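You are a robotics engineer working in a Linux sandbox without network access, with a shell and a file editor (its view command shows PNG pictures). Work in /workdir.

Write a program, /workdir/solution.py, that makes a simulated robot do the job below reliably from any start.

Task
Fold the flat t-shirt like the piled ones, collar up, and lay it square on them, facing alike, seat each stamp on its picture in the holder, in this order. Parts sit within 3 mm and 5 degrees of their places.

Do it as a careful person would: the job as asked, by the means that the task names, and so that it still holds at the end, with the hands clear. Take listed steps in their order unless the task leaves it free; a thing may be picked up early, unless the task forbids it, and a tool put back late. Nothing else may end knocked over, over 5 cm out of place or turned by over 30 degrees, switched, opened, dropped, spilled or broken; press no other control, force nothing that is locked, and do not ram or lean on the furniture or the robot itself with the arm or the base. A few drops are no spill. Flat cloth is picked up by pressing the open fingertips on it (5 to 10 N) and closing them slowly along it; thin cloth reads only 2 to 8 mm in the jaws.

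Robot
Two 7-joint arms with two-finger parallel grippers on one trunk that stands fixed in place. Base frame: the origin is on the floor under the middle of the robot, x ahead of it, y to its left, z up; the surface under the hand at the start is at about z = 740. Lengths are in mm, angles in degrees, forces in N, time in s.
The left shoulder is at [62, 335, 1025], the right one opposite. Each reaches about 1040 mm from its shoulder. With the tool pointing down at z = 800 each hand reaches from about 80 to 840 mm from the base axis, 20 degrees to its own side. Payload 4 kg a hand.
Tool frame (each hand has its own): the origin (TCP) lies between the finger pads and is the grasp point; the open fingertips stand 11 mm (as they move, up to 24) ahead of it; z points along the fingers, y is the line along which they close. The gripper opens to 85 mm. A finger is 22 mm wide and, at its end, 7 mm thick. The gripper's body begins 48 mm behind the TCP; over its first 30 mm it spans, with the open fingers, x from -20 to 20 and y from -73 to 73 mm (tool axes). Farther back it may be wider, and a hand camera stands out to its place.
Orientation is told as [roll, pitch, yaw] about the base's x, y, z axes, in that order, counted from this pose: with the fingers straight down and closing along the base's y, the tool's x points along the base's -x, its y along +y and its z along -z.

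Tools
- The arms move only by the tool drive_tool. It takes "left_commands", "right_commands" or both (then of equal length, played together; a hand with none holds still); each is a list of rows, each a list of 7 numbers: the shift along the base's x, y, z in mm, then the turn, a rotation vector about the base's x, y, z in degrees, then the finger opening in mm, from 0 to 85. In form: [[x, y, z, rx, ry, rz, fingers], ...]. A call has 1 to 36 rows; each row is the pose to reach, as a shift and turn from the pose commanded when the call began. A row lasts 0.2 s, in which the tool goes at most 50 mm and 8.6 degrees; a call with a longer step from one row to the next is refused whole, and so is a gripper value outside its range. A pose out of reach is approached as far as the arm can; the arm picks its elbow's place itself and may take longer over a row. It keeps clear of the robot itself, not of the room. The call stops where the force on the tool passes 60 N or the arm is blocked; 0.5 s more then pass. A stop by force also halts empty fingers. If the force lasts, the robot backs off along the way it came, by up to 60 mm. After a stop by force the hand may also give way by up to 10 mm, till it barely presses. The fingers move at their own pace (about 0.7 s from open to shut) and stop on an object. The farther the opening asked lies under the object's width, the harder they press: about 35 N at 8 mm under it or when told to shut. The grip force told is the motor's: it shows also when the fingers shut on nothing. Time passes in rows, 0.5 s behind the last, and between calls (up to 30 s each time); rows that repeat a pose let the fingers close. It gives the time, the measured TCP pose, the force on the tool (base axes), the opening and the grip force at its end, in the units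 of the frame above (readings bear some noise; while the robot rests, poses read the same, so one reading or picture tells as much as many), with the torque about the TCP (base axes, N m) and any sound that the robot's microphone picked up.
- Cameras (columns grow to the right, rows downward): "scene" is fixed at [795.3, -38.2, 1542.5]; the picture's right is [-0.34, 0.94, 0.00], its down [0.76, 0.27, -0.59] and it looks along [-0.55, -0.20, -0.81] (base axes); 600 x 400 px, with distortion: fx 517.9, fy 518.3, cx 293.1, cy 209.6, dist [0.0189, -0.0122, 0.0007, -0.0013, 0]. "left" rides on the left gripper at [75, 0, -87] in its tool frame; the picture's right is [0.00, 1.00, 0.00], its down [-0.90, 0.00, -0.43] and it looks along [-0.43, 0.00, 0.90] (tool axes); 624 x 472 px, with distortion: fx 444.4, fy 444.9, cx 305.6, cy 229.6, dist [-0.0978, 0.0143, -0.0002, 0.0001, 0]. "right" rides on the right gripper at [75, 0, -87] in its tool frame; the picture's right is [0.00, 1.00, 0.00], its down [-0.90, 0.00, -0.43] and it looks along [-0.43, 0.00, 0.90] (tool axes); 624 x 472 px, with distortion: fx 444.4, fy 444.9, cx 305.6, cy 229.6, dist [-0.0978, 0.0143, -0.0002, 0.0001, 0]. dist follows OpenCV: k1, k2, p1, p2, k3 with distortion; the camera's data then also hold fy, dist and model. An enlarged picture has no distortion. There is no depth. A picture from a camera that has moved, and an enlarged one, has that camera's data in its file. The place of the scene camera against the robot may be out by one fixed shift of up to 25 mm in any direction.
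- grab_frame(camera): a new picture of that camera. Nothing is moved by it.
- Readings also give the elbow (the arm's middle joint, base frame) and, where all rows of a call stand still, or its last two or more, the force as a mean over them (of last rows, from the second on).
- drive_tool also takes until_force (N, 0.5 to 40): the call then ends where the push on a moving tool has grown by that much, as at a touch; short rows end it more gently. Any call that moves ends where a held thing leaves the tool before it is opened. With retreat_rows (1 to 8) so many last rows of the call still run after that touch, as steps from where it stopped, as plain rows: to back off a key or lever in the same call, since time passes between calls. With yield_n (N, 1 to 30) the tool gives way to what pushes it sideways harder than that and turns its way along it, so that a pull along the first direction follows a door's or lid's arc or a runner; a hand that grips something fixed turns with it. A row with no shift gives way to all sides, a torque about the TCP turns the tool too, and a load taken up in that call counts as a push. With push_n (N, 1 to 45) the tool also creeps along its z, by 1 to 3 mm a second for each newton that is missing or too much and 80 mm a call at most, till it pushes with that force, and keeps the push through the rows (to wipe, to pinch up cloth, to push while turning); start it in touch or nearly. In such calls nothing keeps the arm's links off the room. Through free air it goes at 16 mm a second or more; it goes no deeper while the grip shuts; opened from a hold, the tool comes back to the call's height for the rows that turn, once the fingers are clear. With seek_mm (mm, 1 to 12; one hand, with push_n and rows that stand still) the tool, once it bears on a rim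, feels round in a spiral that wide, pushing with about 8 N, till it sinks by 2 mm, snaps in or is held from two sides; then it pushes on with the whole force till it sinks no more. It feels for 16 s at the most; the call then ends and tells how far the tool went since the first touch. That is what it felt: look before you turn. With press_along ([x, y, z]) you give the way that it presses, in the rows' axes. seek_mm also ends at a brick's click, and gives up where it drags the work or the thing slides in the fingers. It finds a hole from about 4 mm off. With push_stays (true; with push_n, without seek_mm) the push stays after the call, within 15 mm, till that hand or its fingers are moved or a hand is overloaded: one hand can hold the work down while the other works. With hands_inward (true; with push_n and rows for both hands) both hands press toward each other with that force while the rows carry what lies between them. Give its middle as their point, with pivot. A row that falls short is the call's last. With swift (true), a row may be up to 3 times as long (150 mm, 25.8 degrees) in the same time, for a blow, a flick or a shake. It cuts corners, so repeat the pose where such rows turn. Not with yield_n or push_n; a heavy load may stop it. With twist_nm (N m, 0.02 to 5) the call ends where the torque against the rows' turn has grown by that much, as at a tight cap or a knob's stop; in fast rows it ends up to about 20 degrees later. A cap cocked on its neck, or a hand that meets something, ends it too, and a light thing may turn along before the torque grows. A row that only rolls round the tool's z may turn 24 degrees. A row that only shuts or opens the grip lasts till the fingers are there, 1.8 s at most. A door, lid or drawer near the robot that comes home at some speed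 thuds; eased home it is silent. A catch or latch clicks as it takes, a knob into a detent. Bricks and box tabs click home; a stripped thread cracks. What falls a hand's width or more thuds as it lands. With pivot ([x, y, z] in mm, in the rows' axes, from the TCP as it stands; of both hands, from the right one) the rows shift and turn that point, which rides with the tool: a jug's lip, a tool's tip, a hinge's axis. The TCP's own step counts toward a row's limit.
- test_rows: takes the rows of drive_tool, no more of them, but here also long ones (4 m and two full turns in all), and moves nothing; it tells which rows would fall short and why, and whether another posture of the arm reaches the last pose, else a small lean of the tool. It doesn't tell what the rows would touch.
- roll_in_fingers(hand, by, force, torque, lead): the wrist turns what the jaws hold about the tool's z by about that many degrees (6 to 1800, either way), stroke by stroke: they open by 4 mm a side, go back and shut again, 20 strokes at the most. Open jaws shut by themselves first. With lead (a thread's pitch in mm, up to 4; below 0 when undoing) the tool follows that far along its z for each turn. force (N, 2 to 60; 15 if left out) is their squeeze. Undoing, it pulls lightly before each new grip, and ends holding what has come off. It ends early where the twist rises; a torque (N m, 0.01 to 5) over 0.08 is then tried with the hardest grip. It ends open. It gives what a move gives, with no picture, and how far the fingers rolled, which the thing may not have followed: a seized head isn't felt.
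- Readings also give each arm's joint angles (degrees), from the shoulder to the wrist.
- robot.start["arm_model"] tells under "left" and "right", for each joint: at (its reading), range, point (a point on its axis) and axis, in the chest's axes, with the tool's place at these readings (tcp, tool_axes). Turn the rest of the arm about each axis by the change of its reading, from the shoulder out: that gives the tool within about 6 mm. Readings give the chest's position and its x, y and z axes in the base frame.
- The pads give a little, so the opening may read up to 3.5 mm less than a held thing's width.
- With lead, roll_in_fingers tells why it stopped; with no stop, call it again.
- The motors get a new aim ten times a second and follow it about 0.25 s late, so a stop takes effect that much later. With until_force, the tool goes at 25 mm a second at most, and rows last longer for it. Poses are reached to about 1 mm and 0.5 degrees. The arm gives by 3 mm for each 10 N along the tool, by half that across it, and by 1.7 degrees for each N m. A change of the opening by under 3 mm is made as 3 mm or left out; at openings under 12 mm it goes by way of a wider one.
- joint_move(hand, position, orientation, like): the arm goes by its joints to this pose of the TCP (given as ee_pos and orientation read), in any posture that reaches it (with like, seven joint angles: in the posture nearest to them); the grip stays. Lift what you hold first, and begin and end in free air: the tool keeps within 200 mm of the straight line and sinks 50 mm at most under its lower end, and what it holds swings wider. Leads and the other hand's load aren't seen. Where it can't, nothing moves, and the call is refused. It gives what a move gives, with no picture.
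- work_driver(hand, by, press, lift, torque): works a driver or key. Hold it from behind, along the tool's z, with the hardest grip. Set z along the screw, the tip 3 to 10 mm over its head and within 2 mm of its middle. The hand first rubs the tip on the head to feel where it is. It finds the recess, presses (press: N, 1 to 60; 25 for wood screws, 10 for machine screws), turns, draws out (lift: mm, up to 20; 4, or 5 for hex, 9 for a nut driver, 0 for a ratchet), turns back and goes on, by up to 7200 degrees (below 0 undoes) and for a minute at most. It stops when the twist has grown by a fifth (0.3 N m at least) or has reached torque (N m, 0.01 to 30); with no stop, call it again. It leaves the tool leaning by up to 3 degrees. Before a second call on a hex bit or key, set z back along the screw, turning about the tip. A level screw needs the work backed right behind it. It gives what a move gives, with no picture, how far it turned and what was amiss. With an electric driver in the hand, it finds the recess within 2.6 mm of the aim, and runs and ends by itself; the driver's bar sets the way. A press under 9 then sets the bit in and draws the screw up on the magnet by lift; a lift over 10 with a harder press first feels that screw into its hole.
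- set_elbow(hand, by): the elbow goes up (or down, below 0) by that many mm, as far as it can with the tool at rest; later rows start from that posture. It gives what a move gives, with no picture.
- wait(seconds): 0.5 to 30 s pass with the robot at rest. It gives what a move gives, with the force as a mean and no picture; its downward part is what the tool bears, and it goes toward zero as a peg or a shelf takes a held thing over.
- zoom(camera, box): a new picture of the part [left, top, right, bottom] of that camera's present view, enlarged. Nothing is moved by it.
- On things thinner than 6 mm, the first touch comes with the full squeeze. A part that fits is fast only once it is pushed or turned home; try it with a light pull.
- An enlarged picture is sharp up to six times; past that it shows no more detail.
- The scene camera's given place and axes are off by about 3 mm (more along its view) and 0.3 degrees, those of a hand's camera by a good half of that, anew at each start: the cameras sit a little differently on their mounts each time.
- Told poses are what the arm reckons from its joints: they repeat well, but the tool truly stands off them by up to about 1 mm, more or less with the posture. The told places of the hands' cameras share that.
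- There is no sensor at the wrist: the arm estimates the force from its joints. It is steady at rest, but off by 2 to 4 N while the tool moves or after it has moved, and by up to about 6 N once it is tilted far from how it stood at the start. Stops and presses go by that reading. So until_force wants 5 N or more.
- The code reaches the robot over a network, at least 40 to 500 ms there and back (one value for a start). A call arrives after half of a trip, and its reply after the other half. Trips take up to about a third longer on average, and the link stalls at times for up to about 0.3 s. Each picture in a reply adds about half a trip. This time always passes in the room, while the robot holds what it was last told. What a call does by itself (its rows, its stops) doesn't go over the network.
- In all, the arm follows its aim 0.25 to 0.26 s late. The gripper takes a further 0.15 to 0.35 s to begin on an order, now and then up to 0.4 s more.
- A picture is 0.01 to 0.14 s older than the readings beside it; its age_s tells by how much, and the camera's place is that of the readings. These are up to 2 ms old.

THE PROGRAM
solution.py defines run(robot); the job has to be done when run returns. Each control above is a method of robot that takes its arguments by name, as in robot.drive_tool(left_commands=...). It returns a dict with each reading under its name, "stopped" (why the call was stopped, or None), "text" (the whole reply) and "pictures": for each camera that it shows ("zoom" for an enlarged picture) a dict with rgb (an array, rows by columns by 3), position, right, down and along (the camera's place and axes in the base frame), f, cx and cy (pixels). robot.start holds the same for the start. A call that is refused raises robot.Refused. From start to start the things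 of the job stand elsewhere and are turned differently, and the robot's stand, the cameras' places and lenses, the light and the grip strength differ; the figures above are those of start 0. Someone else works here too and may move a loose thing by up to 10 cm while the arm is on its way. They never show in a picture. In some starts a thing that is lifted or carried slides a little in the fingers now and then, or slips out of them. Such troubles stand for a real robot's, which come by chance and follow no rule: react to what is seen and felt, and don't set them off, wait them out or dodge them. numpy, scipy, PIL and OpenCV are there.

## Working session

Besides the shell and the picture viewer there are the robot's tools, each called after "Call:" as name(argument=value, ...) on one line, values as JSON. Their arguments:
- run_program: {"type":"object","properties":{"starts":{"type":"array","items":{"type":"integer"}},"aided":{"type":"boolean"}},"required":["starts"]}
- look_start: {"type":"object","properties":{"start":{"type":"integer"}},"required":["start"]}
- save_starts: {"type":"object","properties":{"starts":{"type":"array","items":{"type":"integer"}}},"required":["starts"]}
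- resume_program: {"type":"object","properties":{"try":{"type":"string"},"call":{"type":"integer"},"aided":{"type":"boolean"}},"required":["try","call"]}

Start 0 reads:
time_s: 0.0
left_ee_pos: [538.2, 73.9, 1076.8]
left_orientation: [0.0, 0.0, 0.0]
left_force: [0.0, 0.0, 0.0]
left_ft_torque: [0.0, 0.0, 0.0]
left_opening: 85.2
left_finger_force: 0.0
left_joint angles: [17.7, 34.6, -22.4, 55.1, 12.5, 92.3, 144.1]
left_elbow: [288.1, 264.0, 1372.1]
right_ee_pos: [468.4, -417.1, 1024.9]
right_orientation: [0.1, -0.1, 0.1]
right_force: [0.0, 0.0, 0.0]
right_ft_torque: [0.0, 0.0, 0.0]
right_opening: 85.2
right_finger_force: 0.0
right_joint angles: [23.5, 20.0, 49.9, 92.5, -15.9, 74.8, -151.1]
right_elbow: [199.1, -278.0, 1418.1]
chest position: [-0.0, 0.1, 1024.9]
chest axes: [[1.0, 0.0004, 0.0], [-0.0004, 1.0, 0.0], [0.0, 0.0, 1.0]]
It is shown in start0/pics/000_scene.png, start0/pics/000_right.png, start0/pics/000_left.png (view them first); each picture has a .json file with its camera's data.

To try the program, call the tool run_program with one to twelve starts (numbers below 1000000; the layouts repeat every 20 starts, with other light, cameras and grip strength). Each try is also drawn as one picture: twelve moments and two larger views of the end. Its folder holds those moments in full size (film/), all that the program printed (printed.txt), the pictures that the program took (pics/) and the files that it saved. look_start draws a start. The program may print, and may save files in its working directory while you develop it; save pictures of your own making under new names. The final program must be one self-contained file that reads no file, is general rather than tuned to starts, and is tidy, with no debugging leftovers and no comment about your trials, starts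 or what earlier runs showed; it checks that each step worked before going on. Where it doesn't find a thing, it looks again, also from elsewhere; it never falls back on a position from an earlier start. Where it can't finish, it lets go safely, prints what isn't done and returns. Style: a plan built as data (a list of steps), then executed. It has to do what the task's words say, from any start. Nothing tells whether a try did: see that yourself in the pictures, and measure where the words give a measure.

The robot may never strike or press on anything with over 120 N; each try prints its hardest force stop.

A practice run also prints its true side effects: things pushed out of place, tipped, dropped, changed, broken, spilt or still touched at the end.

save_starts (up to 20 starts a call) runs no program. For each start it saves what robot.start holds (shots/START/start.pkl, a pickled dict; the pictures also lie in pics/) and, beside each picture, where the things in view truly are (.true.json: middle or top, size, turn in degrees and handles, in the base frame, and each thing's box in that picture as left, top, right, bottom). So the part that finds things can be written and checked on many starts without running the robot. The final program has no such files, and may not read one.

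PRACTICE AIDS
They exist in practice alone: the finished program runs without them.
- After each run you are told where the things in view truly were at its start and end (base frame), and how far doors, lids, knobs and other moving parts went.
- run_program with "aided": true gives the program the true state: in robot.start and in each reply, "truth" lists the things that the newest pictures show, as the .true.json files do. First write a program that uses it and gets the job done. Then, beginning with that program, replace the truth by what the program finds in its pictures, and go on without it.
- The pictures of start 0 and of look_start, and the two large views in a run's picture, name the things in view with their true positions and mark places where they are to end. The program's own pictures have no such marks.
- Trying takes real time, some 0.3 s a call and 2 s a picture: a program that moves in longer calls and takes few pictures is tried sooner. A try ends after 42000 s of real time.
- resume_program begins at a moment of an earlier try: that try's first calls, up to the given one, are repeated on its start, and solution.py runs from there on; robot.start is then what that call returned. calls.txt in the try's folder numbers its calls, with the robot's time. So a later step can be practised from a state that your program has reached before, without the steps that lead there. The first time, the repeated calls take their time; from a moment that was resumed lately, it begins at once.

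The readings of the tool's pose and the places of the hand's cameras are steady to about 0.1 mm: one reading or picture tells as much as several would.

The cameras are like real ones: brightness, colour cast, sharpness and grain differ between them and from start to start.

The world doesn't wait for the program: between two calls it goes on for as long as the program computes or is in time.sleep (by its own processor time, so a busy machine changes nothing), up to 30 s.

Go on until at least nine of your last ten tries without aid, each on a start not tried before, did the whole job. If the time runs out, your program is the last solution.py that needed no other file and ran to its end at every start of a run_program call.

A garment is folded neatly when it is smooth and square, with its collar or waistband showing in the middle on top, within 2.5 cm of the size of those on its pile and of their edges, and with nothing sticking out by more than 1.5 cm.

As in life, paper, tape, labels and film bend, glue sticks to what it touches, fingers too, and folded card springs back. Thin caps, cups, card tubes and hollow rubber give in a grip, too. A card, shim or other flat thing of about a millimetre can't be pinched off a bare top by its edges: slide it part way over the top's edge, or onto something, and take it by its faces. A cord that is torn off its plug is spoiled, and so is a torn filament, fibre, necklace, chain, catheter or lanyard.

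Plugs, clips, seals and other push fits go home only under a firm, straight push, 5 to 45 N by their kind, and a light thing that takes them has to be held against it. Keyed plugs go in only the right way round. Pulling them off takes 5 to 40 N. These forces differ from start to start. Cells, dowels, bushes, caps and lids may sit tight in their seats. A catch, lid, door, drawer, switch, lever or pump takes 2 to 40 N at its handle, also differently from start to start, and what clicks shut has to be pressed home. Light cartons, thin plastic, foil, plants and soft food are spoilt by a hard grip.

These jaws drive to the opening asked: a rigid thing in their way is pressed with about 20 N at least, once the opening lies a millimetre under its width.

```bash
cd /workdir; ls -laR . | head -50; cat start0/pics/*.json; nproc; free -g; python3 -c "import cv2,scipy,numpy;print(cv2.__version__,scipy.__version__,numpy.__version__)"; pip list 2>/dev/null
```

```text
.:
total 16
drwxr-xr-x  4 agent agent 4096 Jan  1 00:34 .
drwxr-xr-x 22 root  root  4096 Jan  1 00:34 ..
drwxr-xr-x  2 agent agent 4096 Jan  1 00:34 pics
drwxr-xr-x  3 agent agent 4096 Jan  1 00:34 start0

./pics:
total 8
drwxr-xr-x 2 agent agent 4096 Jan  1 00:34 .
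drwxr-xr-x 4 agent agent 4096 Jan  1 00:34 ..

./start0:
total 12
drwxr-xr-x 3 agent agent 4096 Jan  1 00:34 .
drwxr-xr-x 4 agent agent 4096 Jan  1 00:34 ..
drwxr-xr-x 2 agent agent 4096 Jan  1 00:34 pics

./start0/pics:
total 1056
drwxr-xr-x 2 agent agent   4096 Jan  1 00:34 .
drwxr-xr-x 3 agent agent   4096 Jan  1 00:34 ..
-rw-r--r-- 1 agent agent    271 Jan  1  1970 000_left.json
-rw-r--r-- 1 agent agent 357982 Jan  1  1970 000_left.png
-rw-r--r-- 1 agent agent    274 Jan  1  1970 000_right.json
-rw-r--r-- 1 agent agent 371294 Jan  1  1970 000_right.png
-rw-r--r-- 1 agent agent    273 Jan  1  1970 000_scene.json
-rw-r--r-- 1 agent agent 326814 Jan  1  1970 000_scene.png
{"position": [462.4, 74.2, 1165.2], "right": [-0.0006, 1.0, 0.0005], "down": [0.9028, 0.0003, 0.4299], "along": [0.4299, 0.0008, -0.9028], "f": 444.4, "cx": 305.6, "cy": 229.6, "fy": 444.9, "dist": [-0.0978, 0.0143, -0.0002, 0.0001, 0], "model": "radial", "age_s": 0.035}{"position": [394.6, -417.2, 1112.6], "right": [-0.0012, 1.0, 0.0032], "down": [0.9026, -0.0003, 0.4306], "along": [0.4306, 0.0034, -0.9026], "f": 444.4, "cx": 305.6, "cy": 229.6, "fy": 444.9, "dist": [-0.0978, 0.0143, -0.0002, 0.0001, 0], "model": "radial", "age_s": 0.045}{"position": [795.3, -38.2, 1542.5], "right": [-0.3383, 0.941, 0.0], "down": [0.7629, 0.2742, -0.5855], "along": [-0.551, -0.1981, -0.8107], "f": 517.9, "cx": 293.1, "cy": 209.6, "fy": 518.3, "dist": [0.0189, -0.0122, 0.0007, -0.0013, 0], "model": "radial", "age_s": 0.062}2
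               total        used        free      shared  buff/cache   available
Mem:               3           0           3           0           0           3
Swap:              0           0           0
4.12.0 1.16.1 2.3.5
```

View /workdir/start0/pics/000_scene.png

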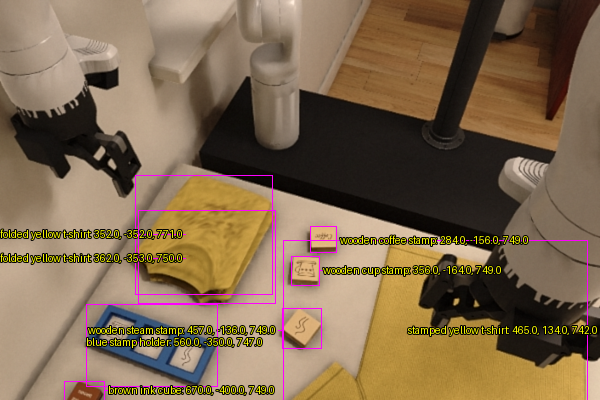

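View /workdir/start0/pics/000_left.png

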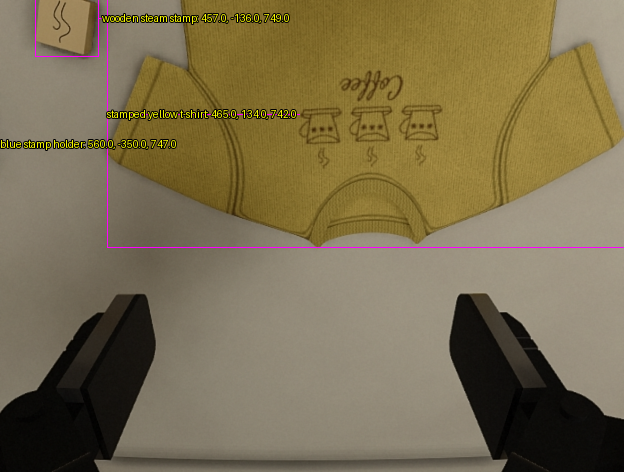

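View /workdir/start0/pics/000_right.png

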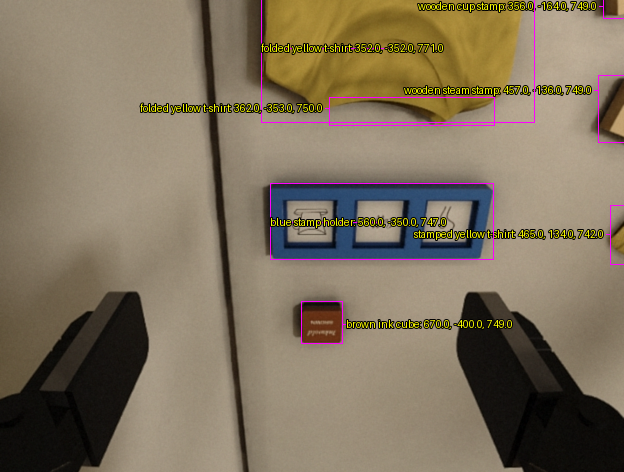

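Call:
save_starts(starts=[0,1,2,3,4,5,6,7,8,9,10,11,12,13,14,15,16,17,18,19])

```text
shots/0: start.pkl, pics/000_scene.true.json, pics/000_right.true.json, pics/000_left.true.json
shots/1: start.pkl, pics/000_scene.true.json, pics/000_right.true.json, pics/000_left.true.json
shots/2: start.pkl, pics/000_scene.true.json, pics/000_right.true.json, pics/000_left.true.json
shots/3: start.pkl, pics/000_scene.true.json, pics/000_right.true.json, pics/000_left.true.json
shots/4: start.pkl, pics/000_scene.true.json, pics/000_right.true.json, pics/000_left.true.json
shots/5: start.pkl, pics/000_scene.true.json, pics/000_right.true.json, pics/000_left.true.json
shots/6: start.pkl, pics/000_scene.true.json, pics/000_right.true.json, pics/000_left.true.json
shots/7: start.pkl, pics/000_scene.true.json, pics/000_right.true.json, pics/000_left.true.json
shots/8: start.pkl, pics/000_scene.true.json, pics/000_right.true.json, pics/000_left.true.json
shots/9: start.pkl, pics/000_scene.true.json, pics/000_right.true.json, pics/000_left.true.json
shots/10: start.pkl, pics/000_scene.true.json, pics/000_right.true.json, pics/000_left.true.json
shots/11: start.pkl, pics/000_scene.true.json, pics/000_right.true.json, pics/000_left.true.json
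shots/12: start.pkl, pics/000_scene.true.json, pics/000_right.true.json, pics/000_left.true.json
shots/13: start.pkl, pics/000_scene.true.json, pics/000_right.true.json, pics/000_left.true.json
shots/14: start.pkl, pics/000_scene.true.json, pics/000_right.true.json, pics/000_left.true.json
shots/15: start.pkl, pics/000_scene.true.json, pics/000_right.true.json, pics/000_left.true.json
shots/16: start.pkl, pics/000_scene.true.json, pics/000_right.true.json, pics/000_left.true.json
shots/17: start.pkl, pics/000_scene.true.json, pics/000_right.true.json, pics/000_left.true.json
shots/18: start.pkl, pics/000_scene.true.json, pics/000_right.true.json, pics/000_left.true.json
shots/19: start.pkl, pics/000_scene.true.json, pics/000_right.true.json, pics/000_left.true.json
```

Call:
look_start(start=1)

```text
time_s: 0.0
left_ee_pos: [457.1, 49.4, 1017.9]
left_orientation: [0.0, 0.1, 0.1]
left_force: [0.0, 0.0, 0.0]
left_ft_torque: [0.0, 0.0, 0.0]
left_opening: 85.3
left_finger_force: 0.0
left_joint angles: [22.7, 27.1, -20.0, 78.0, 9.1, 76.5, 137.2]
left_elbow: [237.0, 261.9, 1399.9]
right_ee_pos: [505.6, -369.7, 1004.3]
right_orientation: [0.1, -0.1, 0.1]
right_force: [0.0, 0.0, 0.0]
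right_ft_torque: [0.0, 0.0, 0.0]
right_opening: 85.3
right_finger_force: 0.1
right_joint angles: [28.7, 26.1, 51.4, 89.6, -21.0, 74.4, -154.4]
right_elbow: [229.9, -246.1, 1400.9]
chest position: [-0.0, -0.0, 1024.6]
chest axes: [[1.0, 0.0, 0.0], [0.0, 1.0, 0.0], [0.0, 0.0, 1.0]]
pictures: runs/002_start1/pics/000_scene.png, runs/002_start1/pics/000_right.png, runs/002_start1/pics/000_left.png
```

```bash
cd /workdir; for s in 0 1 2; do for c in scene left right; do echo $s $c; cat shots/$s/pics/000_$c.true.json; echo; done; done; python3 -c "
import pickle
d=pickle.load(open('shots/0/start.pkl','rb'))
for k,v in d.items():
    if k!='pictures': print(k, repr(v)[:3000])
for k,v in d['pictures'].items():
    print(k,{a:(b if a!='rgb' else b.shape) for a,b in v.items()})
"
```

```text
0 scene
{"time_s": 0.0, "things": [{"name": "stamped yellow t-shirt", "centre": [465.0, 134.0, 742.0], "corners": [[227.0, 291.0, 742.0], [240.0, -41.0, 742.0], [590.0, -113.0, 743.0], [569.0, 391.0, 743.0]], "top_z": 748.0, "own_corners": [[227.0, 291.0, 742.0], [240.0, -41.0, 742.0], [590.0, -113.0, 743.0], [569.0, 391.0, 743.0]], "lies_open": 1.0, "neck": [668.0, 143.0, 742.0], "box": [283, 240, 587, 421]}, {"name": "wooden coffee stamp", "centre": [284.0, -156.0, 749.0], "size": [45.0, 45.0, 19.0], "yaw": -69.0, "tilt": 0, "foot_top_z": [740.0, 759.0], "box": [310, 226, 336, 252]}, {"name": "wooden cup stamp", "centre": [356.0, -164.0, 749.0], "size": [45.0, 45.0, 19.0], "yaw": -75.0, "tilt": 0, "foot_top_z": [740.0, 759.0], "box": [291, 256, 319, 285]}, {"name": "wooden steam stamp", "centre": [457.0, -136.0, 749.0], "size": [45.0, 45.0, 19.0], "yaw": -107.0, "tilt": 0, "foot_top_z": [740.0, 759.0], "box": [282, 308, 321, 348]}, {"name": "folded yellow t-shirt", "centre": [352.0, -352.0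, 771.0], "size": [189.0, 229.0, 21.0], "yaw": -93.0, "tilt": 0, "foot_top_z": [761.0, 782.0], "box": [135, 175, 272, 294]}, {"name": "blue stamp holder", "centre": [560.0, -350.0, 747.0], "size": [192.0, 68.0, 15.0], "yaw": -90.0, "tilt": 0, "foot_top_z": [740.0, 755.0], "box": [86, 304, 217, 386]}, {"name": "folded yellow t-shirt", "centre": [362.0, -353.0, 750.0], "size": [189.0, 229.0, 21.0], "yaw": -96.0, "tilt": 0, "foot_top_z": [738.0, 762.0], "box": [138, 210, 275, 303]}, {"name": "brown ink cube", "centre": [670.0, -400.0, 749.0], "size": [40.0, 40.0, 18.0], "yaw": -90.0, "tilt": 0, "foot_top_z": [740.0, 758.0], "box": [64, 381, 104, 418]}]}
0 left
{"time_s": 0.0, "things": [{"name": "stamped yellow t-shirt", "centre": [465.0, 134.0, 742.0], "corners": [[227.0, 291.0, 742.0], [240.0, -41.0, 742.0], [590.0, -113.0, 743.0], [569.0, 391.0, 743.0]], "top_z": 748.0, "own_corners": [[227.0, 291.0, 742.0], [240.0, -41.0, 742.0], [590.0, -113.0, 743.0], [569.0, 391.0, 743.0]], "lies_open": 1.0, "neck": [668.0, 143.0, 742.0], "box": [107, -23, 625, 247]}, {"name": "wooden coffee stamp", "centre": [284.0, -156.0, 749.0], "size": [45.0, 45.0, 19.0], "yaw": -69.0, "tilt": 0, "foot_top_z": [740.0, 759.0]}, {"name": "wooden cup stamp", "centre": [356.0, -164.0, 749.0], "size": [45.0, 45.0, 19.0], "yaw": -75.0, "tilt": 0, "foot_top_z": [740.0, 759.0]}, {"name": "wooden steam stamp", "centre": [457.0, -136.0, 749.0], "size": [45.0, 45.0, 19.0], "yaw": -107.0, "tilt": 0, "foot_top_z": [740.0, 759.0], "box": [35, -14, 98, 56]}, {"name": "folded yellow t-shirt", "centre": [352.0, -352.0, 771.0], "size": [189.0, 229.0, 21.0], "yaw": -93.0, "tilt": 0, "foot_top_z": [761.0, 782.0]}, {"name": "blue stamp holder", "centre": [560.0, -350.0, 747.0], "size": [192.0, 68.0, 15.0], "yaw": -90.0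, "tilt": 0, "foot_top_z": [740.0, 755.0], "box": [-26, 113, -9, 173]}, {"name": "folded yellow t-shirt", "centre": [362.0, -353.0, 750.0], "size": [189.0, 229.0, 21.0], "yaw": -96.0, "tilt": 0, "foot_top_z": [738.0, 762.0]}, {"name": "brown ink cube", "centre": [670.0, -400.0, 749.0], "size": [40.0, 40.0, 18.0], "yaw": -90.0, "tilt": 0, "foot_top_z": [740.0, 758.0]}]}
0 right
{"time_s": 0.0, "things": [{"name": "stamped yellow t-shirt", "centre": [465.0, 134.0, 742.0], "corners": [[227.0, 291.0, 742.0], [240.0, -41.0, 742.0], [590.0, -113.0, 743.0], [569.0, 391.0, 743.0]], "top_z": 748.0, "own_corners": [[227.0, 291.0, 742.0], [240.0, -41.0, 742.0], [590.0, -113.0, 743.0], [569.0, 391.0, 743.0]], "lies_open": 1.0, "neck": [668.0, 143.0, 742.0], "box": [610, 205, 638, 264]}, {"name": "wooden coffee stamp", "centre": [284.0, -156.0, 749.0], "size": [45.0, 45.0, 19.0], "yaw": -69.0, "tilt": 0, "foot_top_z": [740.0, 759.0]}, {"name": "wooden cup stamp", "centre": [356.0, -164.0, 749.0], "size": [45.0, 45.0, 19.0], "yaw": -75.0, "tilt": 0, "foot_top_z": [740.0, 759.0], "box": [603, -17, 631, 18]}, {"name": "wooden steam stamp", "centre": [457.0, -136.0, 749.0], "size": [45.0, 45.0, 19.0], "yaw": -107.0, "tilt": 0, "foot_top_z": [740.0, 759.0], "box": [598, 75, 637, 142]}, {"name": "folded yellow t-shirt", "centre": [352.0, -352.0, 771.0], "size": [189.0, 229.0, 21.0], "yaw": -93.0, "tilt": 0, "foot_top_z": [761.0, 782.0], "box": [261, -28, 534, 122]}, {"name": "blue stamp holder", "centre": [560.0, -350.0, 747.0], "size": [192.0, 68.0, 15.0], "yaw": -90.0, "tilt": 0, "foot_top_z": [740.0, 755.0], "box": [270, 183, 493, 259]}, {"name": "folded yellow t-shirt", "centre": [362.0, -353.0, 750.0], "size": [189.0, 229.0, 21.0], "yaw": -96.0, "tilt": 0, "foot_top_z": [738.0, 762.0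], "box": [329, 97, 494, 125]}, {"name": "brown ink cube", "centre": [670.0, -400.0, 749.0], "size": [40.0, 40.0, 18.0], "yaw": -90.0, "tilt": 0, "foot_top_z": [740.0, 758.0], "box": [301, 301, 342, 343]}]}
1 scene
{"time_s": 0.0, "things": [{"name": "stamped yellow t-shirt", "centre": [474.0, 112.0, 742.0], "corners": [[244.0, 280.0, 742.0], [241.0, -52.0, 742.0], [587.0, -141.0, 743.0], [591.0, 363.0, 743.0]], "top_z": 748.0, "own_corners": [[244.0, 280.0, 742.0], [241.0, -52.0, 742.0], [587.0, -141.0, 743.0], [591.0, 363.0, 743.0]], "lies_open": 1.0, "neck": [677.0, 110.0, 742.0], "box": [284, 140, 541, 344]}, {"name": "wooden coffee stamp", "centre": [253.0, -170.0, 749.0], "size": [45.0, 45.0, 19.0], "yaw": -78.0, "tilt": 0, "foot_top_z": [740.0, 759.0], "box": [223, 204, 252, 231]}, {"name": "wooden cup stamp", "centre": [351.0, -132.0, 749.0], "size": [45.0, 45.0, 19.0], "yaw": -97.0, "tilt": 0, "foot_top_z": [740.0, 759.0], "box": [263, 228, 291, 256]}, {"name": "wooden steam stamp", "centre": [457.0, -132.0, 749.0], "size": [45.0, 45.0, 19.0], "yaw": -97.0, "tilt": 0, "foot_top_z": [740.0, 759.0], "box": [290, 267, 321, 298]}, {"name": "blue stamp holder", "centre": [560.0, -350.0, 747.0], "size": [192.0, 68.0, 15.0], "yaw": -90.0, "tilt": 0, "foot_top_z": [740.0, 755.0], "box": [159, 345, 286, 421]}, {"name": "folded yellow t-shirt", "centre": [344.0, -342.0, 771.0], "size": [189.0, 229.0, 21.0], "yaw": -89.0, "tilt": 0, "foot_top_z": [761.0, 782.0], "box": [128, 225, 240, 351]}, {"name": "folded yellow t-shirt", "centre": [354.0, -338.0, 750.0], "size": [189.0, 229.0, 21.0], "yaw": -92.0, "tilt": 0, "foot_top_z": [738.0, 762.0], "box": [149, 259, 245, 355]}, {"name": "brown ink cube", "centre": [670.0, -400.0, 749.0], "size": [40.0, 40.0, 18.0], "yaw": -90.0,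 "tilt": 0, "foot_top_z": [740.0, 758.0]}]}
1 left
{"time_s": 0.0, "things": [{"name": "stamped yellow t-shirt", "centre": [474.0, 112.0, 742.0], "corners": [[244.0, 280.0, 742.0], [241.0, -52.0, 742.0], [587.0, -141.0, 743.0], [591.0, 363.0, 743.0]], "top_z": 748.0, "own_corners": [[244.0, 280.0, 742.0], [241.0, -52.0, 742.0], [587.0, -141.0, 743.0], [591.0, 363.0, 743.0]], "lies_open": 1.0, "neck": [677.0, 110.0, 742.0], "box": [98, -23, 632, 346]}, {"name": "wooden coffee stamp", "centre": [253.0, -170.0, 749.0], "size": [45.0, 45.0, 19.0], "yaw": -78.0, "tilt": 0, "foot_top_z": [740.0, 759.0]}, {"name": "wooden cup stamp", "centre": [351.0, -132.0, 749.0], "size": [45.0, 45.0, 19.0], "yaw": -97.0, "tilt": 0, "foot_top_z": [740.0, 759.0], "box": [23, -22, 97, 20]}, {"name": "wooden steam stamp", "centre": [457.0, -132.0, 749.0], "size": [45.0, 45.0, 19.0], "yaw": -97.0, "tilt": 0, "foot_top_z": [740.0, 759.0], "box": [49, 92, 117, 158]}, {"name": "blue stamp holder", "centre": [560.0, -350.0, 747.0], "size": [192.0, 68.0, 15.0], "yaw": -90.0, "tilt": 0, "foot_top_z": [740.0, 755.0], "box": [-27, 200, 0, 271]}, {"name": "folded yellow t-shirt", "centre": [344.0, -342.0, 771.0], "size": [189.0, 229.0, 21.0], "yaw": -89.0, "tilt": 0, "foot_top_z": [761.0, 782.0]}, {"name": "folded yellow t-shirt", "centre": [354.0, -338.0, 750.0], "size": [189.0, 229.0, 21.0], "yaw": -92.0, "tilt": 0, "foot_top_z": [738.0, 762.0]}, {"name": "brown ink cube", "centre": [670.0, -400.0, 749.0], "size": [40.0, 40.0, 18.0], "yaw": -90.0, "tilt": 0, "foot_top_z": [740.0, 758.0]}]}
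1 right
{"time_s": 0.0, "things": [{"name": "stamped yellow t-shirt", "centre": [474.0, 112.0, 742.0], "corners": [[244.0, 280.0, 742.0], [241.0, -52.0, 742.0], [587.0, -141.0, 743.0], [591.0, 363.0, 743.0]], "top_z": 748.0, "own_corners": [[244.0, 280.0, 742.0], [241.0, -52.0, 742.0], [587.0, -141.0, 743.0], [591.0, 363.0, 743.0]], "lies_open": 1.0, "neck": [677.0, 110.0, 742.0], "box": [557, 119, 638, 274]}, {"name": "wooden coffee stamp", "centre": [253.0, -170.0, 749.0], "size": [45.0, 45.0, 19.0], "yaw": -78.0, "tilt": 0, "foot_top_z": [740.0, 759.0]}, {"name": "wooden cup stamp", "centre": [351.0, -132.0, 749.0], "size": [45.0, 45.0, 19.0], "yaw": -97.0, "tilt": 0, "foot_top_z": [740.0, 759.0]}, {"name": "wooden steam stamp", "centre": [457.0, -132.0, 749.0], "size": [45.0, 45.0, 19.0], "yaw": -97.0, "tilt": 0, "foot_top_z": [740.0, 759.0], "box": [574, 36, 636, 107]}, {"name": "blue stamp holder", "centre": [560.0, -350.0, 747.0], "size": [192.0, 68.0, 15.0], "yaw": -90.0, "tilt": 0, "foot_top_z": [740.0, 755.0], "box": [212, 152, 455, 235]}, {"name": "folded yellow t-shirt", "centre": [344.0, -342.0, 771.0], "size": [189.0, 229.0, 21.0], "yaw": -89.0, "tilt": 0, "foot_top_z": [761.0, 782.0], "box": [215, -27, 498, 67]}, {"name": "folded yellow t-shirt", "centre": [354.0, -338.0, 750.0], "size": [189.0, 229.0, 21.0], "yaw": -92.0, "tilt": 0, "foot_top_z": [738.0, 762.0], "box": [233, 27, 482, 71]}, {"name": "brown ink cube", "centre": [670.0, -400.0, 749.0], "size": [40.0, 40.0, 18.0], "yaw": -90.0, "tilt": 0, "foot_top_z": [740.0, 758.0], "box": [253, 283, 298, 328]}]}
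2 scene
{"time_s": 0.0, "things": [{"name": "stamped yellow t-shirt", "centre": [481.0, 70.0, 742.0], "corners": [[249.0, 237.0, 742.0], [250.0, -96.0, 742.0], [596.0, -182.0, 743.0], [596.0, 323.0, 743.0]], "top_z": 748.0, "own_corners": [[249.0, 237.0, 742.0], [250.0, -96.0, 742.0], [596.0, -182.0, 743.0], [596.0, 323.0, 743.0]], "lies_open": 1.0, "neck": [684.0, 70.0, 742.0], "box": [256, 238, 592, 421]}, {"name": "wooden coffee stamp", "centre": [276.0, -163.0, 749.0], "size": [45.0, 45.0, 19.0], "yaw": -91.0, "tilt": 0, "foot_top_z": [740.0, 759.0], "box": [286, 230, 315, 259]}, {"name": "wooden cup stamp", "centre": [361.0, -182.0, 749.0], "size": [45.0, 45.0, 19.0], "yaw": -90.0, "tilt": 0, "foot_top_z": [740.0, 759.0], "box": [266, 269, 297, 301]}, {"name": "wooden steam stamp", "centre": [466.0, -166.0, 749.0], "size": [45.0, 45.0, 19.0], "yaw": -100.0, "tilt": 0, "foot_top_z": [740.0, 759.0], "box": [262, 327, 300, 365]}, {"name": "folded yellow t-shirt", "centre": [359.0, -340.0, 771.0], "size": [189.0, 229.0, 21.0], "yaw": -97.0, "tilt": 0, "foot_top_z": [761.0, 782.0], "box": [112, 206, 253, 334]}, {"name": "blue stamp holder", "centre": [560.0, -350.0, 747.0], "size": [192.0, 68.0, 15.0], "yaw": -90.0, "tilt": 0, "foot_top_z": [740.0, 755.0], "box": [73, 357, 217, 422]}, {"name": "folded yellow t-shirt", "centre": [369.0, -344.0, 750.0], "size": [189.0, 229.0, 21.0], "yaw": -100.0, "tilt": 0, "foot_top_z": [738.0, 762.0], "box": [116, 235, 258, 345]}, {"name": "brown ink cube", "centre": [670.0, -400.0, 749.0], "size": [40.0, 40.0, 18.0], "yaw": -90.0, "tilt": 0, "foot_top_z": [740.0, 758.0]}]}
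2 left
{"time_s": 0.0, "things": [{"name": "stamped yellow t-shirt", "centre": [481.0, 70.0, 742.0], "corners": [[249.0, 237.0, 742.0], [250.0, -96.0, 742.0], [596.0, -182.0, 743.0], [596.0, 323.0, 743.0]], "top_z": 748.0, "own_corners": [[249.0, 237.0, 742.0], [250.0, -96.0, 742.0], [596.0, -182.0, 743.0], [596.0, 323.0, 743.0]], "lies_open": 1.0, "neck": [684.0, 70.0, 742.0], "box": [-26, -19, 576, 307]}, {"name": "wooden coffee stamp", "centre": [276.0, -163.0, 749.0], "size": [45.0, 45.0, 19.0], "yaw": -91.0, "tilt": 0, "foot_top_z": [740.0, 759.0]}, {"name": "wooden cup stamp", "centre": [361.0, -182.0, 749.0], "size": [45.0, 45.0, 19.0], "yaw": -90.0, "tilt": 0, "foot_top_z": [740.0, 759.0]}, {"name": "wooden steam stamp", "centre": [466.0, -166.0, 749.0], "size": [45.0, 45.0, 19.0], "yaw": -100.0, "tilt": 0, "foot_top_z": [740.0, 759.0]}, {"name": "folded yellow t-shirt", "centre": [359.0, -340.0, 771.0], "size": [189.0, 229.0, 21.0], "yaw": -97.0, "tilt": 0, "foot_top_z": [761.0, 782.0]}, {"name": "blue stamp holder", "centre": [560.0, -350.0, 747.0], "size": [192.0, 68.0, 15.0], "yaw": -90.0, "tilt": 0, "foot_top_z": [740.0, 755.0]}, {"name": "folded yellow t-shirt", "centre": [369.0, -344.0, 750.0], "size": [189.0, 229.0, 21.0], "yaw": -100.0, "tilt": 0, "foot_top_z": [738.0, 762.0]}, {"name": "brown ink cube", "centre": [670.0, -400.0, 749.0], "size": [40.0, 40.0, 18.0], "yaw": -90.0, "tilt": 0, "foot_top_z": [740.0, 758.0]}]}
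2 right
{"time_s": 0.0, "things": [{"name": "stamped yellow t-shirt", "centre": [481.0, 70.0, 742.0], "corners": [[249.0, 237.0, 742.0], [250.0, -96.0, 742.0], [596.0, -182.0, 743.0], [596.0, 323.0, 743.0]], "top_z": 748.0, "own_corners": [[249.0, 237.0, 742.0], [250.0, -96.0, 742.0], [596.0, -182.0, 743.0], [596.0, 323.0, 743.0]], "lies_open": 1.0, "neck": [684.0, 70.0, 742.0], "box": [469, -25, 638, 289]}, {"name": "wooden coffee stamp", "centre": [276.0, -163.0, 749.0], "size": [45.0, 45.0, 19.0], "yaw": -91.0, "tilt": 0, "foot_top_z": [740.0, 759.0]}, {"name": "wooden cup stamp", "centre": [361.0, -182.0, 749.0], "size": [45.0, 45.0, 19.0], "yaw": -90.0, "tilt": 0, "foot_top_z": [740.0, 759.0], "box": [491, -24, 548, -15]}, {"name": "wooden steam stamp", "centre": [466.0, -166.0, 749.0], "size": [45.0, 45.0, 19.0], "yaw": -100.0, "tilt": 0, "foot_top_z": [740.0, 759.0], "box": [487, 49, 556, 111]}, {"name": "folded yellow t-shirt", "centre": [359.0, -340.0, 771.0], "size": [189.0, 229.0, 21.0], "yaw": -97.0, "tilt": 0, "foot_top_z": [761.0, 782.0], "box": [218, -27, 452, 90]}, {"name": "blue stamp holder", "centre": [560.0, -350.0, 747.0], "size": [192.0, 68.0, 15.0], "yaw": -90.0, "tilt": 0, "foot_top_z": [740.0, 755.0], "box": [221, 138, 422, 208]}, {"name": "folded yellow t-shirt", "centre": [369.0, -344.0, 750.0], "size": [189.0, 229.0, 21.0], "yaw": -100.0, "tilt": 0, "foot_top_z": [738.0, 762.0], "box": [268, 67, 427, 95]}, {"name": "brown ink cube", "centre": [670.0, -400.0, 749.0], "size": [40.0, 40.0, 18.0], "yaw": -90.0, "tilt": 0, "foot_top_z": [740.0, 758.0], "box": [254, 251, 292, 289]}]}
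stopped None
text 'time_s: 0.0\nleft_ee_pos: [538.2, 73.9, 1076.8]\nleft_orientation: [0.0, 0.0, 0.0]\nleft_force: [0.0, 0.0, 0.0]\nleft_ft_torque: [0.0, 0.0, 0.0]\nleft_opening: 85.2\nleft_finger_force: 0.0\nleft_joint angles: [17.7, 34.6, -22.4, 55.1, 12.5, 92.3, 144.1]\nleft_elbow: [288.1, 264.0, 1372.1]\nright_ee_pos: [468.4, -417.1, 1024.9]\nright_orientation: [0.1, -0.1, 0.1]\nright_force: [0.0, 0.0, 0.0]\nright_ft_torque: [0.0, 0.0, 0.0]\nright_opening: 85.2\nright_finger_force: 0.0\nright_joint angles: [23.5, 20.0, 49.9, 92.5, -15.9, 74.8, -151.1]\nright_elbow: [199.1, -278.0, 1418.1]\nchest position: [-0.0, 0.1, 1024.9]\nchest axes: [[1.0, 0.0004, 0.0], [-0.0004, 1.0, 0.0], [0.0, 0.0, 1.0]]'
time_s 0.0
left_ee_pos [538.2, 73.9, 1076.8]
left_orientation [0.0, 0.0, 0.0]
left_force [0.0, 0.0, 0.0]
left_ft_torque [0.0, 0.0, 0.0]
left_opening 85.2
left_finger_force 0.0
left_joint angles [17.7, 34.6, -22.4, 55.1, 12.5, 92.3, 144.1]
left_elbow [288.1, 264.0, 1372.1]
right_ee_pos [468.4, -417.1, 1024.9]
right_orientation [0.1, -0.1, 0.1]
right_force [0.0, 0.0, 0.0]
right_ft_torque [0.0, 0.0, 0.0]
right_opening 85.2
right_finger_force 0.0
right_joint angles [23.5, 20.0, 49.9, 92.5, -15.9, 74.8, -151.1]
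right_elbow [199.1, -278.0, 1418.1]
chest position [-0.0, 0.1, 1024.9]
chest axes [[1.0, 0.0004, 0.0], [-0.0004, 1.0, 0.0], [0.0, 0.0, 1.0]]
arm_model {'left': {'at': [17.69, 34.64, -22.39, 55.06, 12.49, 92.31, 144.09], 'range': [[-175.0, 175.0], [-126.0, 126.0], [-175.0, 175.0], [2.0, 145.0], [-175.0, 175.0], [-117.0, 117.0], [-175.0, 175.0]], 'point': [[60.0, 330.0, -128.4], [61.6, 335.1, 0.0], [177.5, 304.9, 173.1], [287.7, 263.5, 347.6], [452.7, 136.4, 357.4], [538.3, 74.2, 361.6], [538.2, 74.0, 194.2]], 'axis': [[0.0, 0.0, -1.0], [0.3039, 0.9527, 0.0], [0.5415, -0.1728, 0.8228], [0.5796, 0.7856, -0.2165], [0.8093, -0.5859, 0.0404], [0.5864, 0.81, -0.0004], [-0.0001, -0.0004, -1.0]], 'slides': [False, False, False, False, False, False, False], 'tcp': [538.2, 73.9, 52.1], 'tool_axes': [[-1.0, -0.0001, 0.0001], [-0.0001, 1.0, -0.0004], [-0.0001, -0.0004, -1.0]]}, 'right': {'at': [23.51, 20.01, 49.86, 92.54, -15.87, 74.82, -151.13], 'range': [[-175.0, 175.0], [-126.0, 126.0], [-175.0, 175.0], [2.0, 145.0], [-175.0, 175.0], [-117.0, 117.0], [-175.0, 175.0]], 'point': [[60.0, -330.0, -128.4], [62.1, -334.9, 0.0], [130.7, -312.0, 197.7], [199.3, -277.7, 393.7], [378.1, -369.0, 337.4], [467.8, -418.1, 309.6], [468.0, -417.6, 142.2]], 'axis': [[0.0, 0.0, 1.0], [-0.399, 0.917, 0.0], [-0.3138, -0.1365, -0.9396], [0.4015, 0.8777, -0.2616], [-0.8457, 0.4649, 0.2621], [0.4823, 0.876, 0.0023], [-0.0009, -0.0021, 1.0]], 'slides': [False, False, False, False, False, False, False], 'tcp': [468.1, -417.3, 0.1], 'tool_axes': [[-1.0, -0.0005, -0.0009], [-0.0005, 1.0, 0.0021], [0.0009, 0.0021, -1.0]]}}
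scene {'position': array([ 795.3,  -38.2, 1542.5]), 'right': array([-0.3383,  0.941 ,  0.    ]), 'down': array([ 0.7629,  0.2742, -0.5855]), 'along': array([-0.551 , -0.1981, -0.8107]), 'f': 517.9, 'cx': 293.1, 'cy': 209.6, 'fy': 518.3, 'dist': array([ 0.0189, -0.0122,  0.0007, -0.0013,  0.    ]), 'model': 'radial', 'age_s': 0.062, 'rgb': (400, 600, 3)}
right {'position': array([ 394.6, -417.2, 1112.6]), 'right': array([-0.0012,  1.    ,  0.0032]), 'down': array([ 9.026e-01, -3.000e-04,  4.306e-01]), 'along': array([ 0.4306,  0.0034, -0.9026]), 'f': 444.4, 'cx': 305.6, 'cy': 229.6, 'fy': 444.9, 'dist': array([-0.0978,  0.0143, -0.0002,  0.0001,  0.    ]), 'model': 'radial', 'age_s': 0.045, 'rgb': (472, 624, 3)}
left {'position': array([ 462.4,   74.2, 1165.2]), 'right': array([-6.e-04,  1.e+00,  5.e-04]), 'down': array([9.028e-01, 3.000e-04, 4.299e-01]), 'along': array([ 4.299e-01,  8.000e-04, -9.028e-01]), 'f': 444.4, 'cx': 305.6, 'cy': 229.6, 'fy': 444.9, 'dist': array([-0.0978,  0.0143, -0.0002,  0.0001,  0.    ]), 'model': 'radial', 'age_s': 0.035, 'rgb': (472, 624, 3)}
```

```bash
cd /workdir; mkdir -p dev; cat > dev/mont.py <<'E'
import sys,cv2,numpy as np
def mont(files,out,cols,scale=1.0,labels=None):
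    ims=[cv2.imread(f) if isinstance(f,str) else f for f in files]
    h=max(i.shape[0] for i in ims); w=max(i.shape[1] for i in ims)
    rows=(len(ims)+cols-1)//cols
    M=np.zeros((rows*h,cols*w,3),np.uint8)
    for k,i in enumerate(ims):
        i=i.copy()
        lab=labels[k] if labels else (files[k].split('/')[-1] if isinstance(files[k],str) else str(k))
        cv2.putText(i,lab,(5,20),0,0.6,(0,0,255),2)
        M[k//cols*h:k//cols*h+i.shape[0],k%cols*w:k%cols*w+i.shape[1]]=i
    M=cv2.resize(M,None,fx=scale,fy=scale,interpolation=cv2.INTER_AREA)
    cv2.imwrite(out,M)
if __name__=='__main__':
    mont(sys.argv[4:],sys.argv[1],int(sys.argv[2]),float(sys.argv[3]))
E
python3 -c "
import sys; sys.path.insert(0,'dev')
from mont import mont
for c in ['scene','left','right']:
    mont([f'shots/{s}/pics/000_{c}.png' for s in range(20)],f'dev/m_{c}.jpg',5,0.6,[str(s) for s in range(20)])
"
```

```text
(no output)
```

View /workdir/dev/m_scene.jpg

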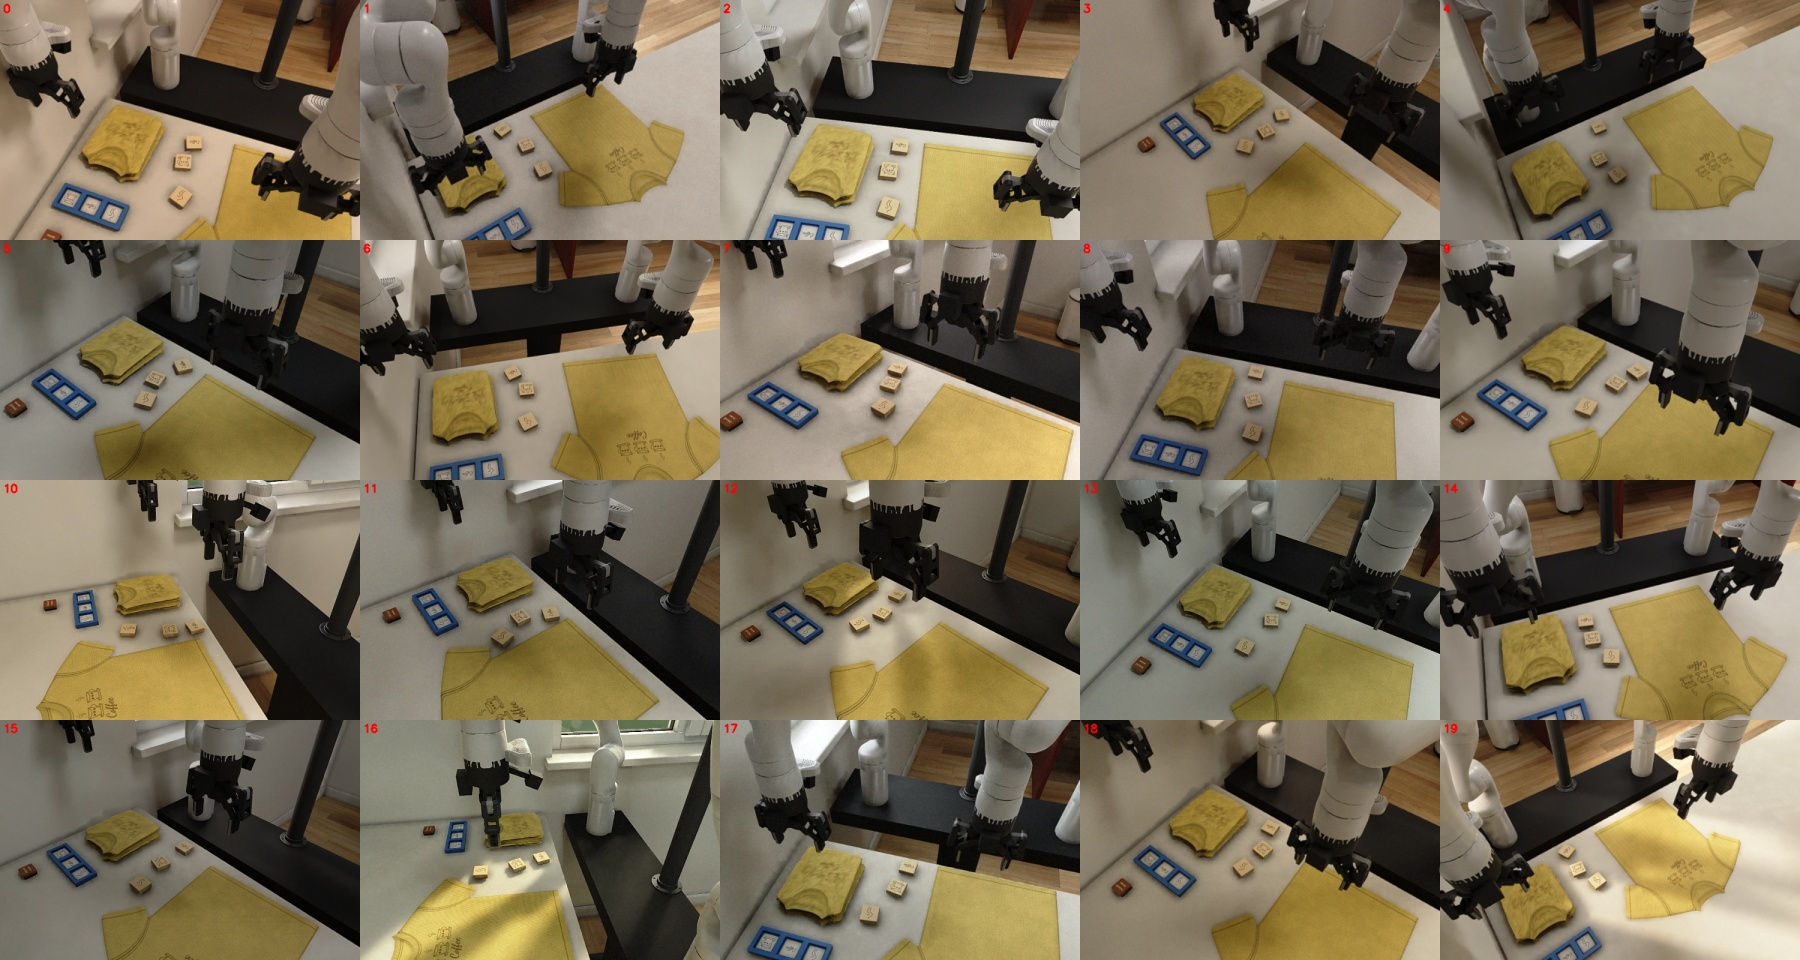

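```bash
cd /workdir; python3 -c "
import json,pickle,numpy as np
for s in range(20):
    t=json.load(open(f'shots/{s}/pics/000_scene.true.json'))['things']
    d=pickle.load(open(f'shots/{s}/start.pkl','rb'))
    o=[]
    for x in t:
        if 'stamped' in x['name']:
            c=np.array(x['corners']); 
            o.insert(0,'shirt %s yaw %.1f neck %s'%(x['centre'],np.degrees(np.arctan2(*(np.array(x['neck'])-(c[0]+c[1])/2)[1::-1])),x['neck'][:2]))
    for x in sorted(t,key=lambda x:(x['name'],x['centre'][2])):
        if 'stamped' not in x['name']: o.append('%s %d,%d/%d'%(x['name'].split()[1][:3],*x['centre'][:2],x['yaw']))
    print(s,' | '.join(o), d['left_ee_pos'],d['right_ee_pos'], d['chest position'])
"
```

```text
0 shirt [465.0, 134.0, 742.0] yaw 2.4 neck [668.0, 143.0] | sta 560,-350/-90 | ink 670,-400/-90 | yel 362,-353/-96 | yel 352,-352/-93 | cof 284,-156/-69 | cup 356,-164/-75 | ste 457,-136/-107 [538.2, 73.9, 1076.8] [468.4, -417.1, 1024.9] [-0.0, 0.1, 1024.9]
1 shirt [474.0, 112.0, 742.0] yaw -0.5 neck [677.0, 110.0] | sta 560,-350/-90 | ink 670,-400/-90 | yel 354,-338/-92 | yel 344,-342/-89 | cof 253,-170/-78 | cup 351,-132/-97 | ste 457,-132/-97 [457.1, 49.4, 1017.9] [505.6, -369.7, 1004.3] [-0.0, -0.0, 1024.6]
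2 shirt [481.0, 70.0, 742.0] yaw -0.1 neck [684.0, 70.0] | sta 560,-350/-90 | ink 670,-400/-90 | yel 369,-344/-100 | yel 359,-340/-97 | cof 276,-163/-91 | cup 361,-182/-90 | ste 466,-166/-100 [533.2, 103.2, 988.0] [494.5, -368.7, 1083.9] [-0.0, 0.0, 1024.8]
3 shirt [618.0, 115.0, 742.0] yaw 1.4 neck [821.0, 120.0] | sta 660,-350/-90 | ink 770,-400/-90 | yel 475,-351/-91 | yel 465,-355/-89 | cof 372,-184/-123 | cup 460,-173/-107 | ste 550,-175/-62 [446.2, 111.0, 1044.0] [453.3, -300.6, 1039.1] [0.1, 0.3, 1024.7]
4 shirt [490.0, 140.0, 742.0] yaw 0.2 neck [693.0, 141.0] | sta 560,-350/-90 | yel 371,-347/-87 | yel 359,-355/-84 | cof 259,-128/-92 | cup 373,-185/-91 | ste 453,-160/-83 [375.9, 23.5, 1055.2] [337.0, -313.3, 1047.4] [0.1, 0.1, 1024.7]
5 shirt [481.0, 70.0, 742.0] yaw -0.1 neck [684.0, 70.0] | sta 560,-350/-90 | ink 670,-400/-90 | yel 356,-344/-95 | yel 346,-345/-92 | cof 275,-162/-122 | cup 366,-188/-78 | ste 437,-157/-69 [450.3, 90.8, 1036.8] [429.7, -332.7, 1077.4] [0.1, 0.1, 1024.8]
6 shirt [591.0, 140.0, 742.0] yaw 35.3 neck [794.0, 128.0] | sta 660,-350/-90 | ink 770,-400/-90 | yel 468,-344/-92 | yel 458,-348/-89 | cof 366,-186/-71 | cup 435,-152/-93 | ste 546,-167/-73 [526.5, 136.8, 1008.4] [521.4, -408.9, 1063.5] [0.1, -0.1, 1024.8]
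7 shirt [516.0, 130.0, 742.0] yaw 3.2 neck [719.0, 141.0] | sta 610,-350/-90 | ink 720,-400/-90 | yel 400,-344/-91 | yel 390,-349/-88 | cof 324,-187/-81 | cup 393,-164/-81 | ste 477,-127/-92 [458.6, 34.8, 983.8] [528.1, -408.9, 1064.0] [0.1, 0.1, 1024.7]
8 shirt [481.0, 70.0, 742.0] yaw -0.1 neck [684.0, 70.0] | sta 560,-350/-90 | ink 670,-400/-90 | yel 368,-348/-97 | yel 358,-347/-94 | cof 246,-189/-91 | cup 349,-174/-61 | ste 450,-151/-95 [374.6, 33.5, 1043.0] [464.7, -420.3, 1074.2] [-0.1, 0.1, 1025.0]
9 shirt [481.0, 70.0, 742.0] yaw -0.1 neck [684.0, 70.0] | sta 560,-350/-90 | ink 670,-400/-90 | yel 359,-347/-89 | yel 347,-353/-87 | cof 274,-144/-102 | cup 348,-166/-93 | ste 461,-179/-79 [531.6, 109.2, 1004.7] [549.4, -363.9, 982.0] [0.0, 0.0, 1024.6]
10 shirt [581.0, 70.0, 742.0] yaw -0.1 neck [784.0, 70.0] | sta 660,-350/-90 | yel 458,-356/-94 | yel 447,-357/-91 | cof 348,-139/-85 | cup 425,-146/-100 | ste 544,-186/-110 [374.2, 36.6, 1059.2] [432.0, -329.0, 1055.5] [0.0, -0.1, 1024.7]
11 shirt [481.0, 20.0, 742.0] yaw -0.1 neck [684.0, 20.0] | sta 560,-400/-90 | ink 670,-450/-90 | yel 365,-395/-96 | yel 355,-395/-93 | cof 288,-182/-112 | cup 368,-222/-92 | ste 451,-185/-74 [376.5, 1.2, 1013.9] [432.8, -459.2, 999.9] [0.1, 0.1, 1024.8]
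12 shirt [512.0, 135.0, 742.0] yaw 34.8 neck [714.0, 121.0] | sta 560,-350/-90 | ink 670,-400/-90 | yel 373,-359/-93 | yel 363,-362/-90 | cof 267,-190/-83 | cup 365,-167/-82 | ste 444,-188/-104 [541.7, 41.4, 1066.9] [478.8, -336.8, 996.9] [0.2, 0.0, 1024.7]
13 shirt [518.0, 138.0, 742.0] yaw 4.1 neck [720.0, 152.0] | sta 560,-350/-90 | ink 670,-400/-90 | yel 362,-356/-94 | yel 352,-358/-91 | cof 268,-141/-85 | cup 347,-145/-64 | ste 473,-170/-89 [453.0, 77.0, 1051.0] [466.0, -419.0, 1028.3] [0.1, 0.2, 1024.8]
14 shirt [481.0, 70.0, 742.0] yaw -0.1 neck [684.0, 70.0] | sta 560,-350/-90 | ink 670,-400/-90 | yel 359,-340/-92 | yel 349,-344/-90 | cof 285,-183/-100 | cup 355,-182/-99 | ste 433,-148/-110 [531.6, 112.9, 998.6] [511.9, -361.8, 1085.5] [-0.1, 0.1, 1024.7]
15 shirt [465.0, 82.0, 742.0] yaw 5.2 neck [667.0, 100.0] | sta 560,-400/-90 | ink 670,-450/-90 | yel 375,-401/-91 | yel 365,-405/-89 | cof 256,-214/-87 | cup 361,-210/-103 | ste 460,-181/-89 [376.0, -9.6, 1017.8] [428.2, -457.0, 1069.1] [-0.1, -0.0, 1024.8]
16 shirt [518.0, 141.0, 742.0] yaw -1.1 neck [721.0, 137.0] | sta 610,-350/-90 | ink 720,-400/-90 | yel 406,-342/-91 | yel 396,-346/-88 | cof 311,-168/-76 | cup 397,-143/-69 | ste 515,-126/-93 [449.1, 98.3, 1056.6] [445.1, -311.4, 1074.2] [0.1, -0.0, 1024.7]
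17 shirt [539.0, 114.0, 742.0] yaw 0.3 neck [742.0, 115.0] | sta 660,-350/-90 | ink 770,-400/-90 | yel 475,-350/-94 | yel 465,-352/-91 | cof 343,-136/-94 | cup 422,-149/-99 | ste 521,-195/-83 [457.8, 42.2, 978.6] [531.8, -332.7, 1000.3] [-0.0, 0.0, 1024.8]
18 shirt [493.0, 132.0, 742.0] yaw 1.6 neck [696.0, 138.0] | sta 560,-350/-90 | ink 670,-400/-90 | yel 363,-358/-92 | yel 353,-362/-89 | cof 252,-191/-86 | cup 333,-161/-97 | ste 419,-169/-104 [456.2, 60.8, 1021.8] [495.7, -402.1, 1082.8] [-0.1, 0.0, 1024.8]
19 shirt [471.0, 115.0, 742.0] yaw 37.0 neck [674.0, 109.0] | sta 560,-350/-90 | ink 670,-400/-90 | yel 373,-350/-95 | yel 363,-350/-93 | cof 253,-174/-66 | cup 338,-180/-101 | ste 414,-152/-85 [538.8, 69.7, 1081.5] [486.1, -396.4, 1070.2] [-0.2, -0.1, 1024.8]
```

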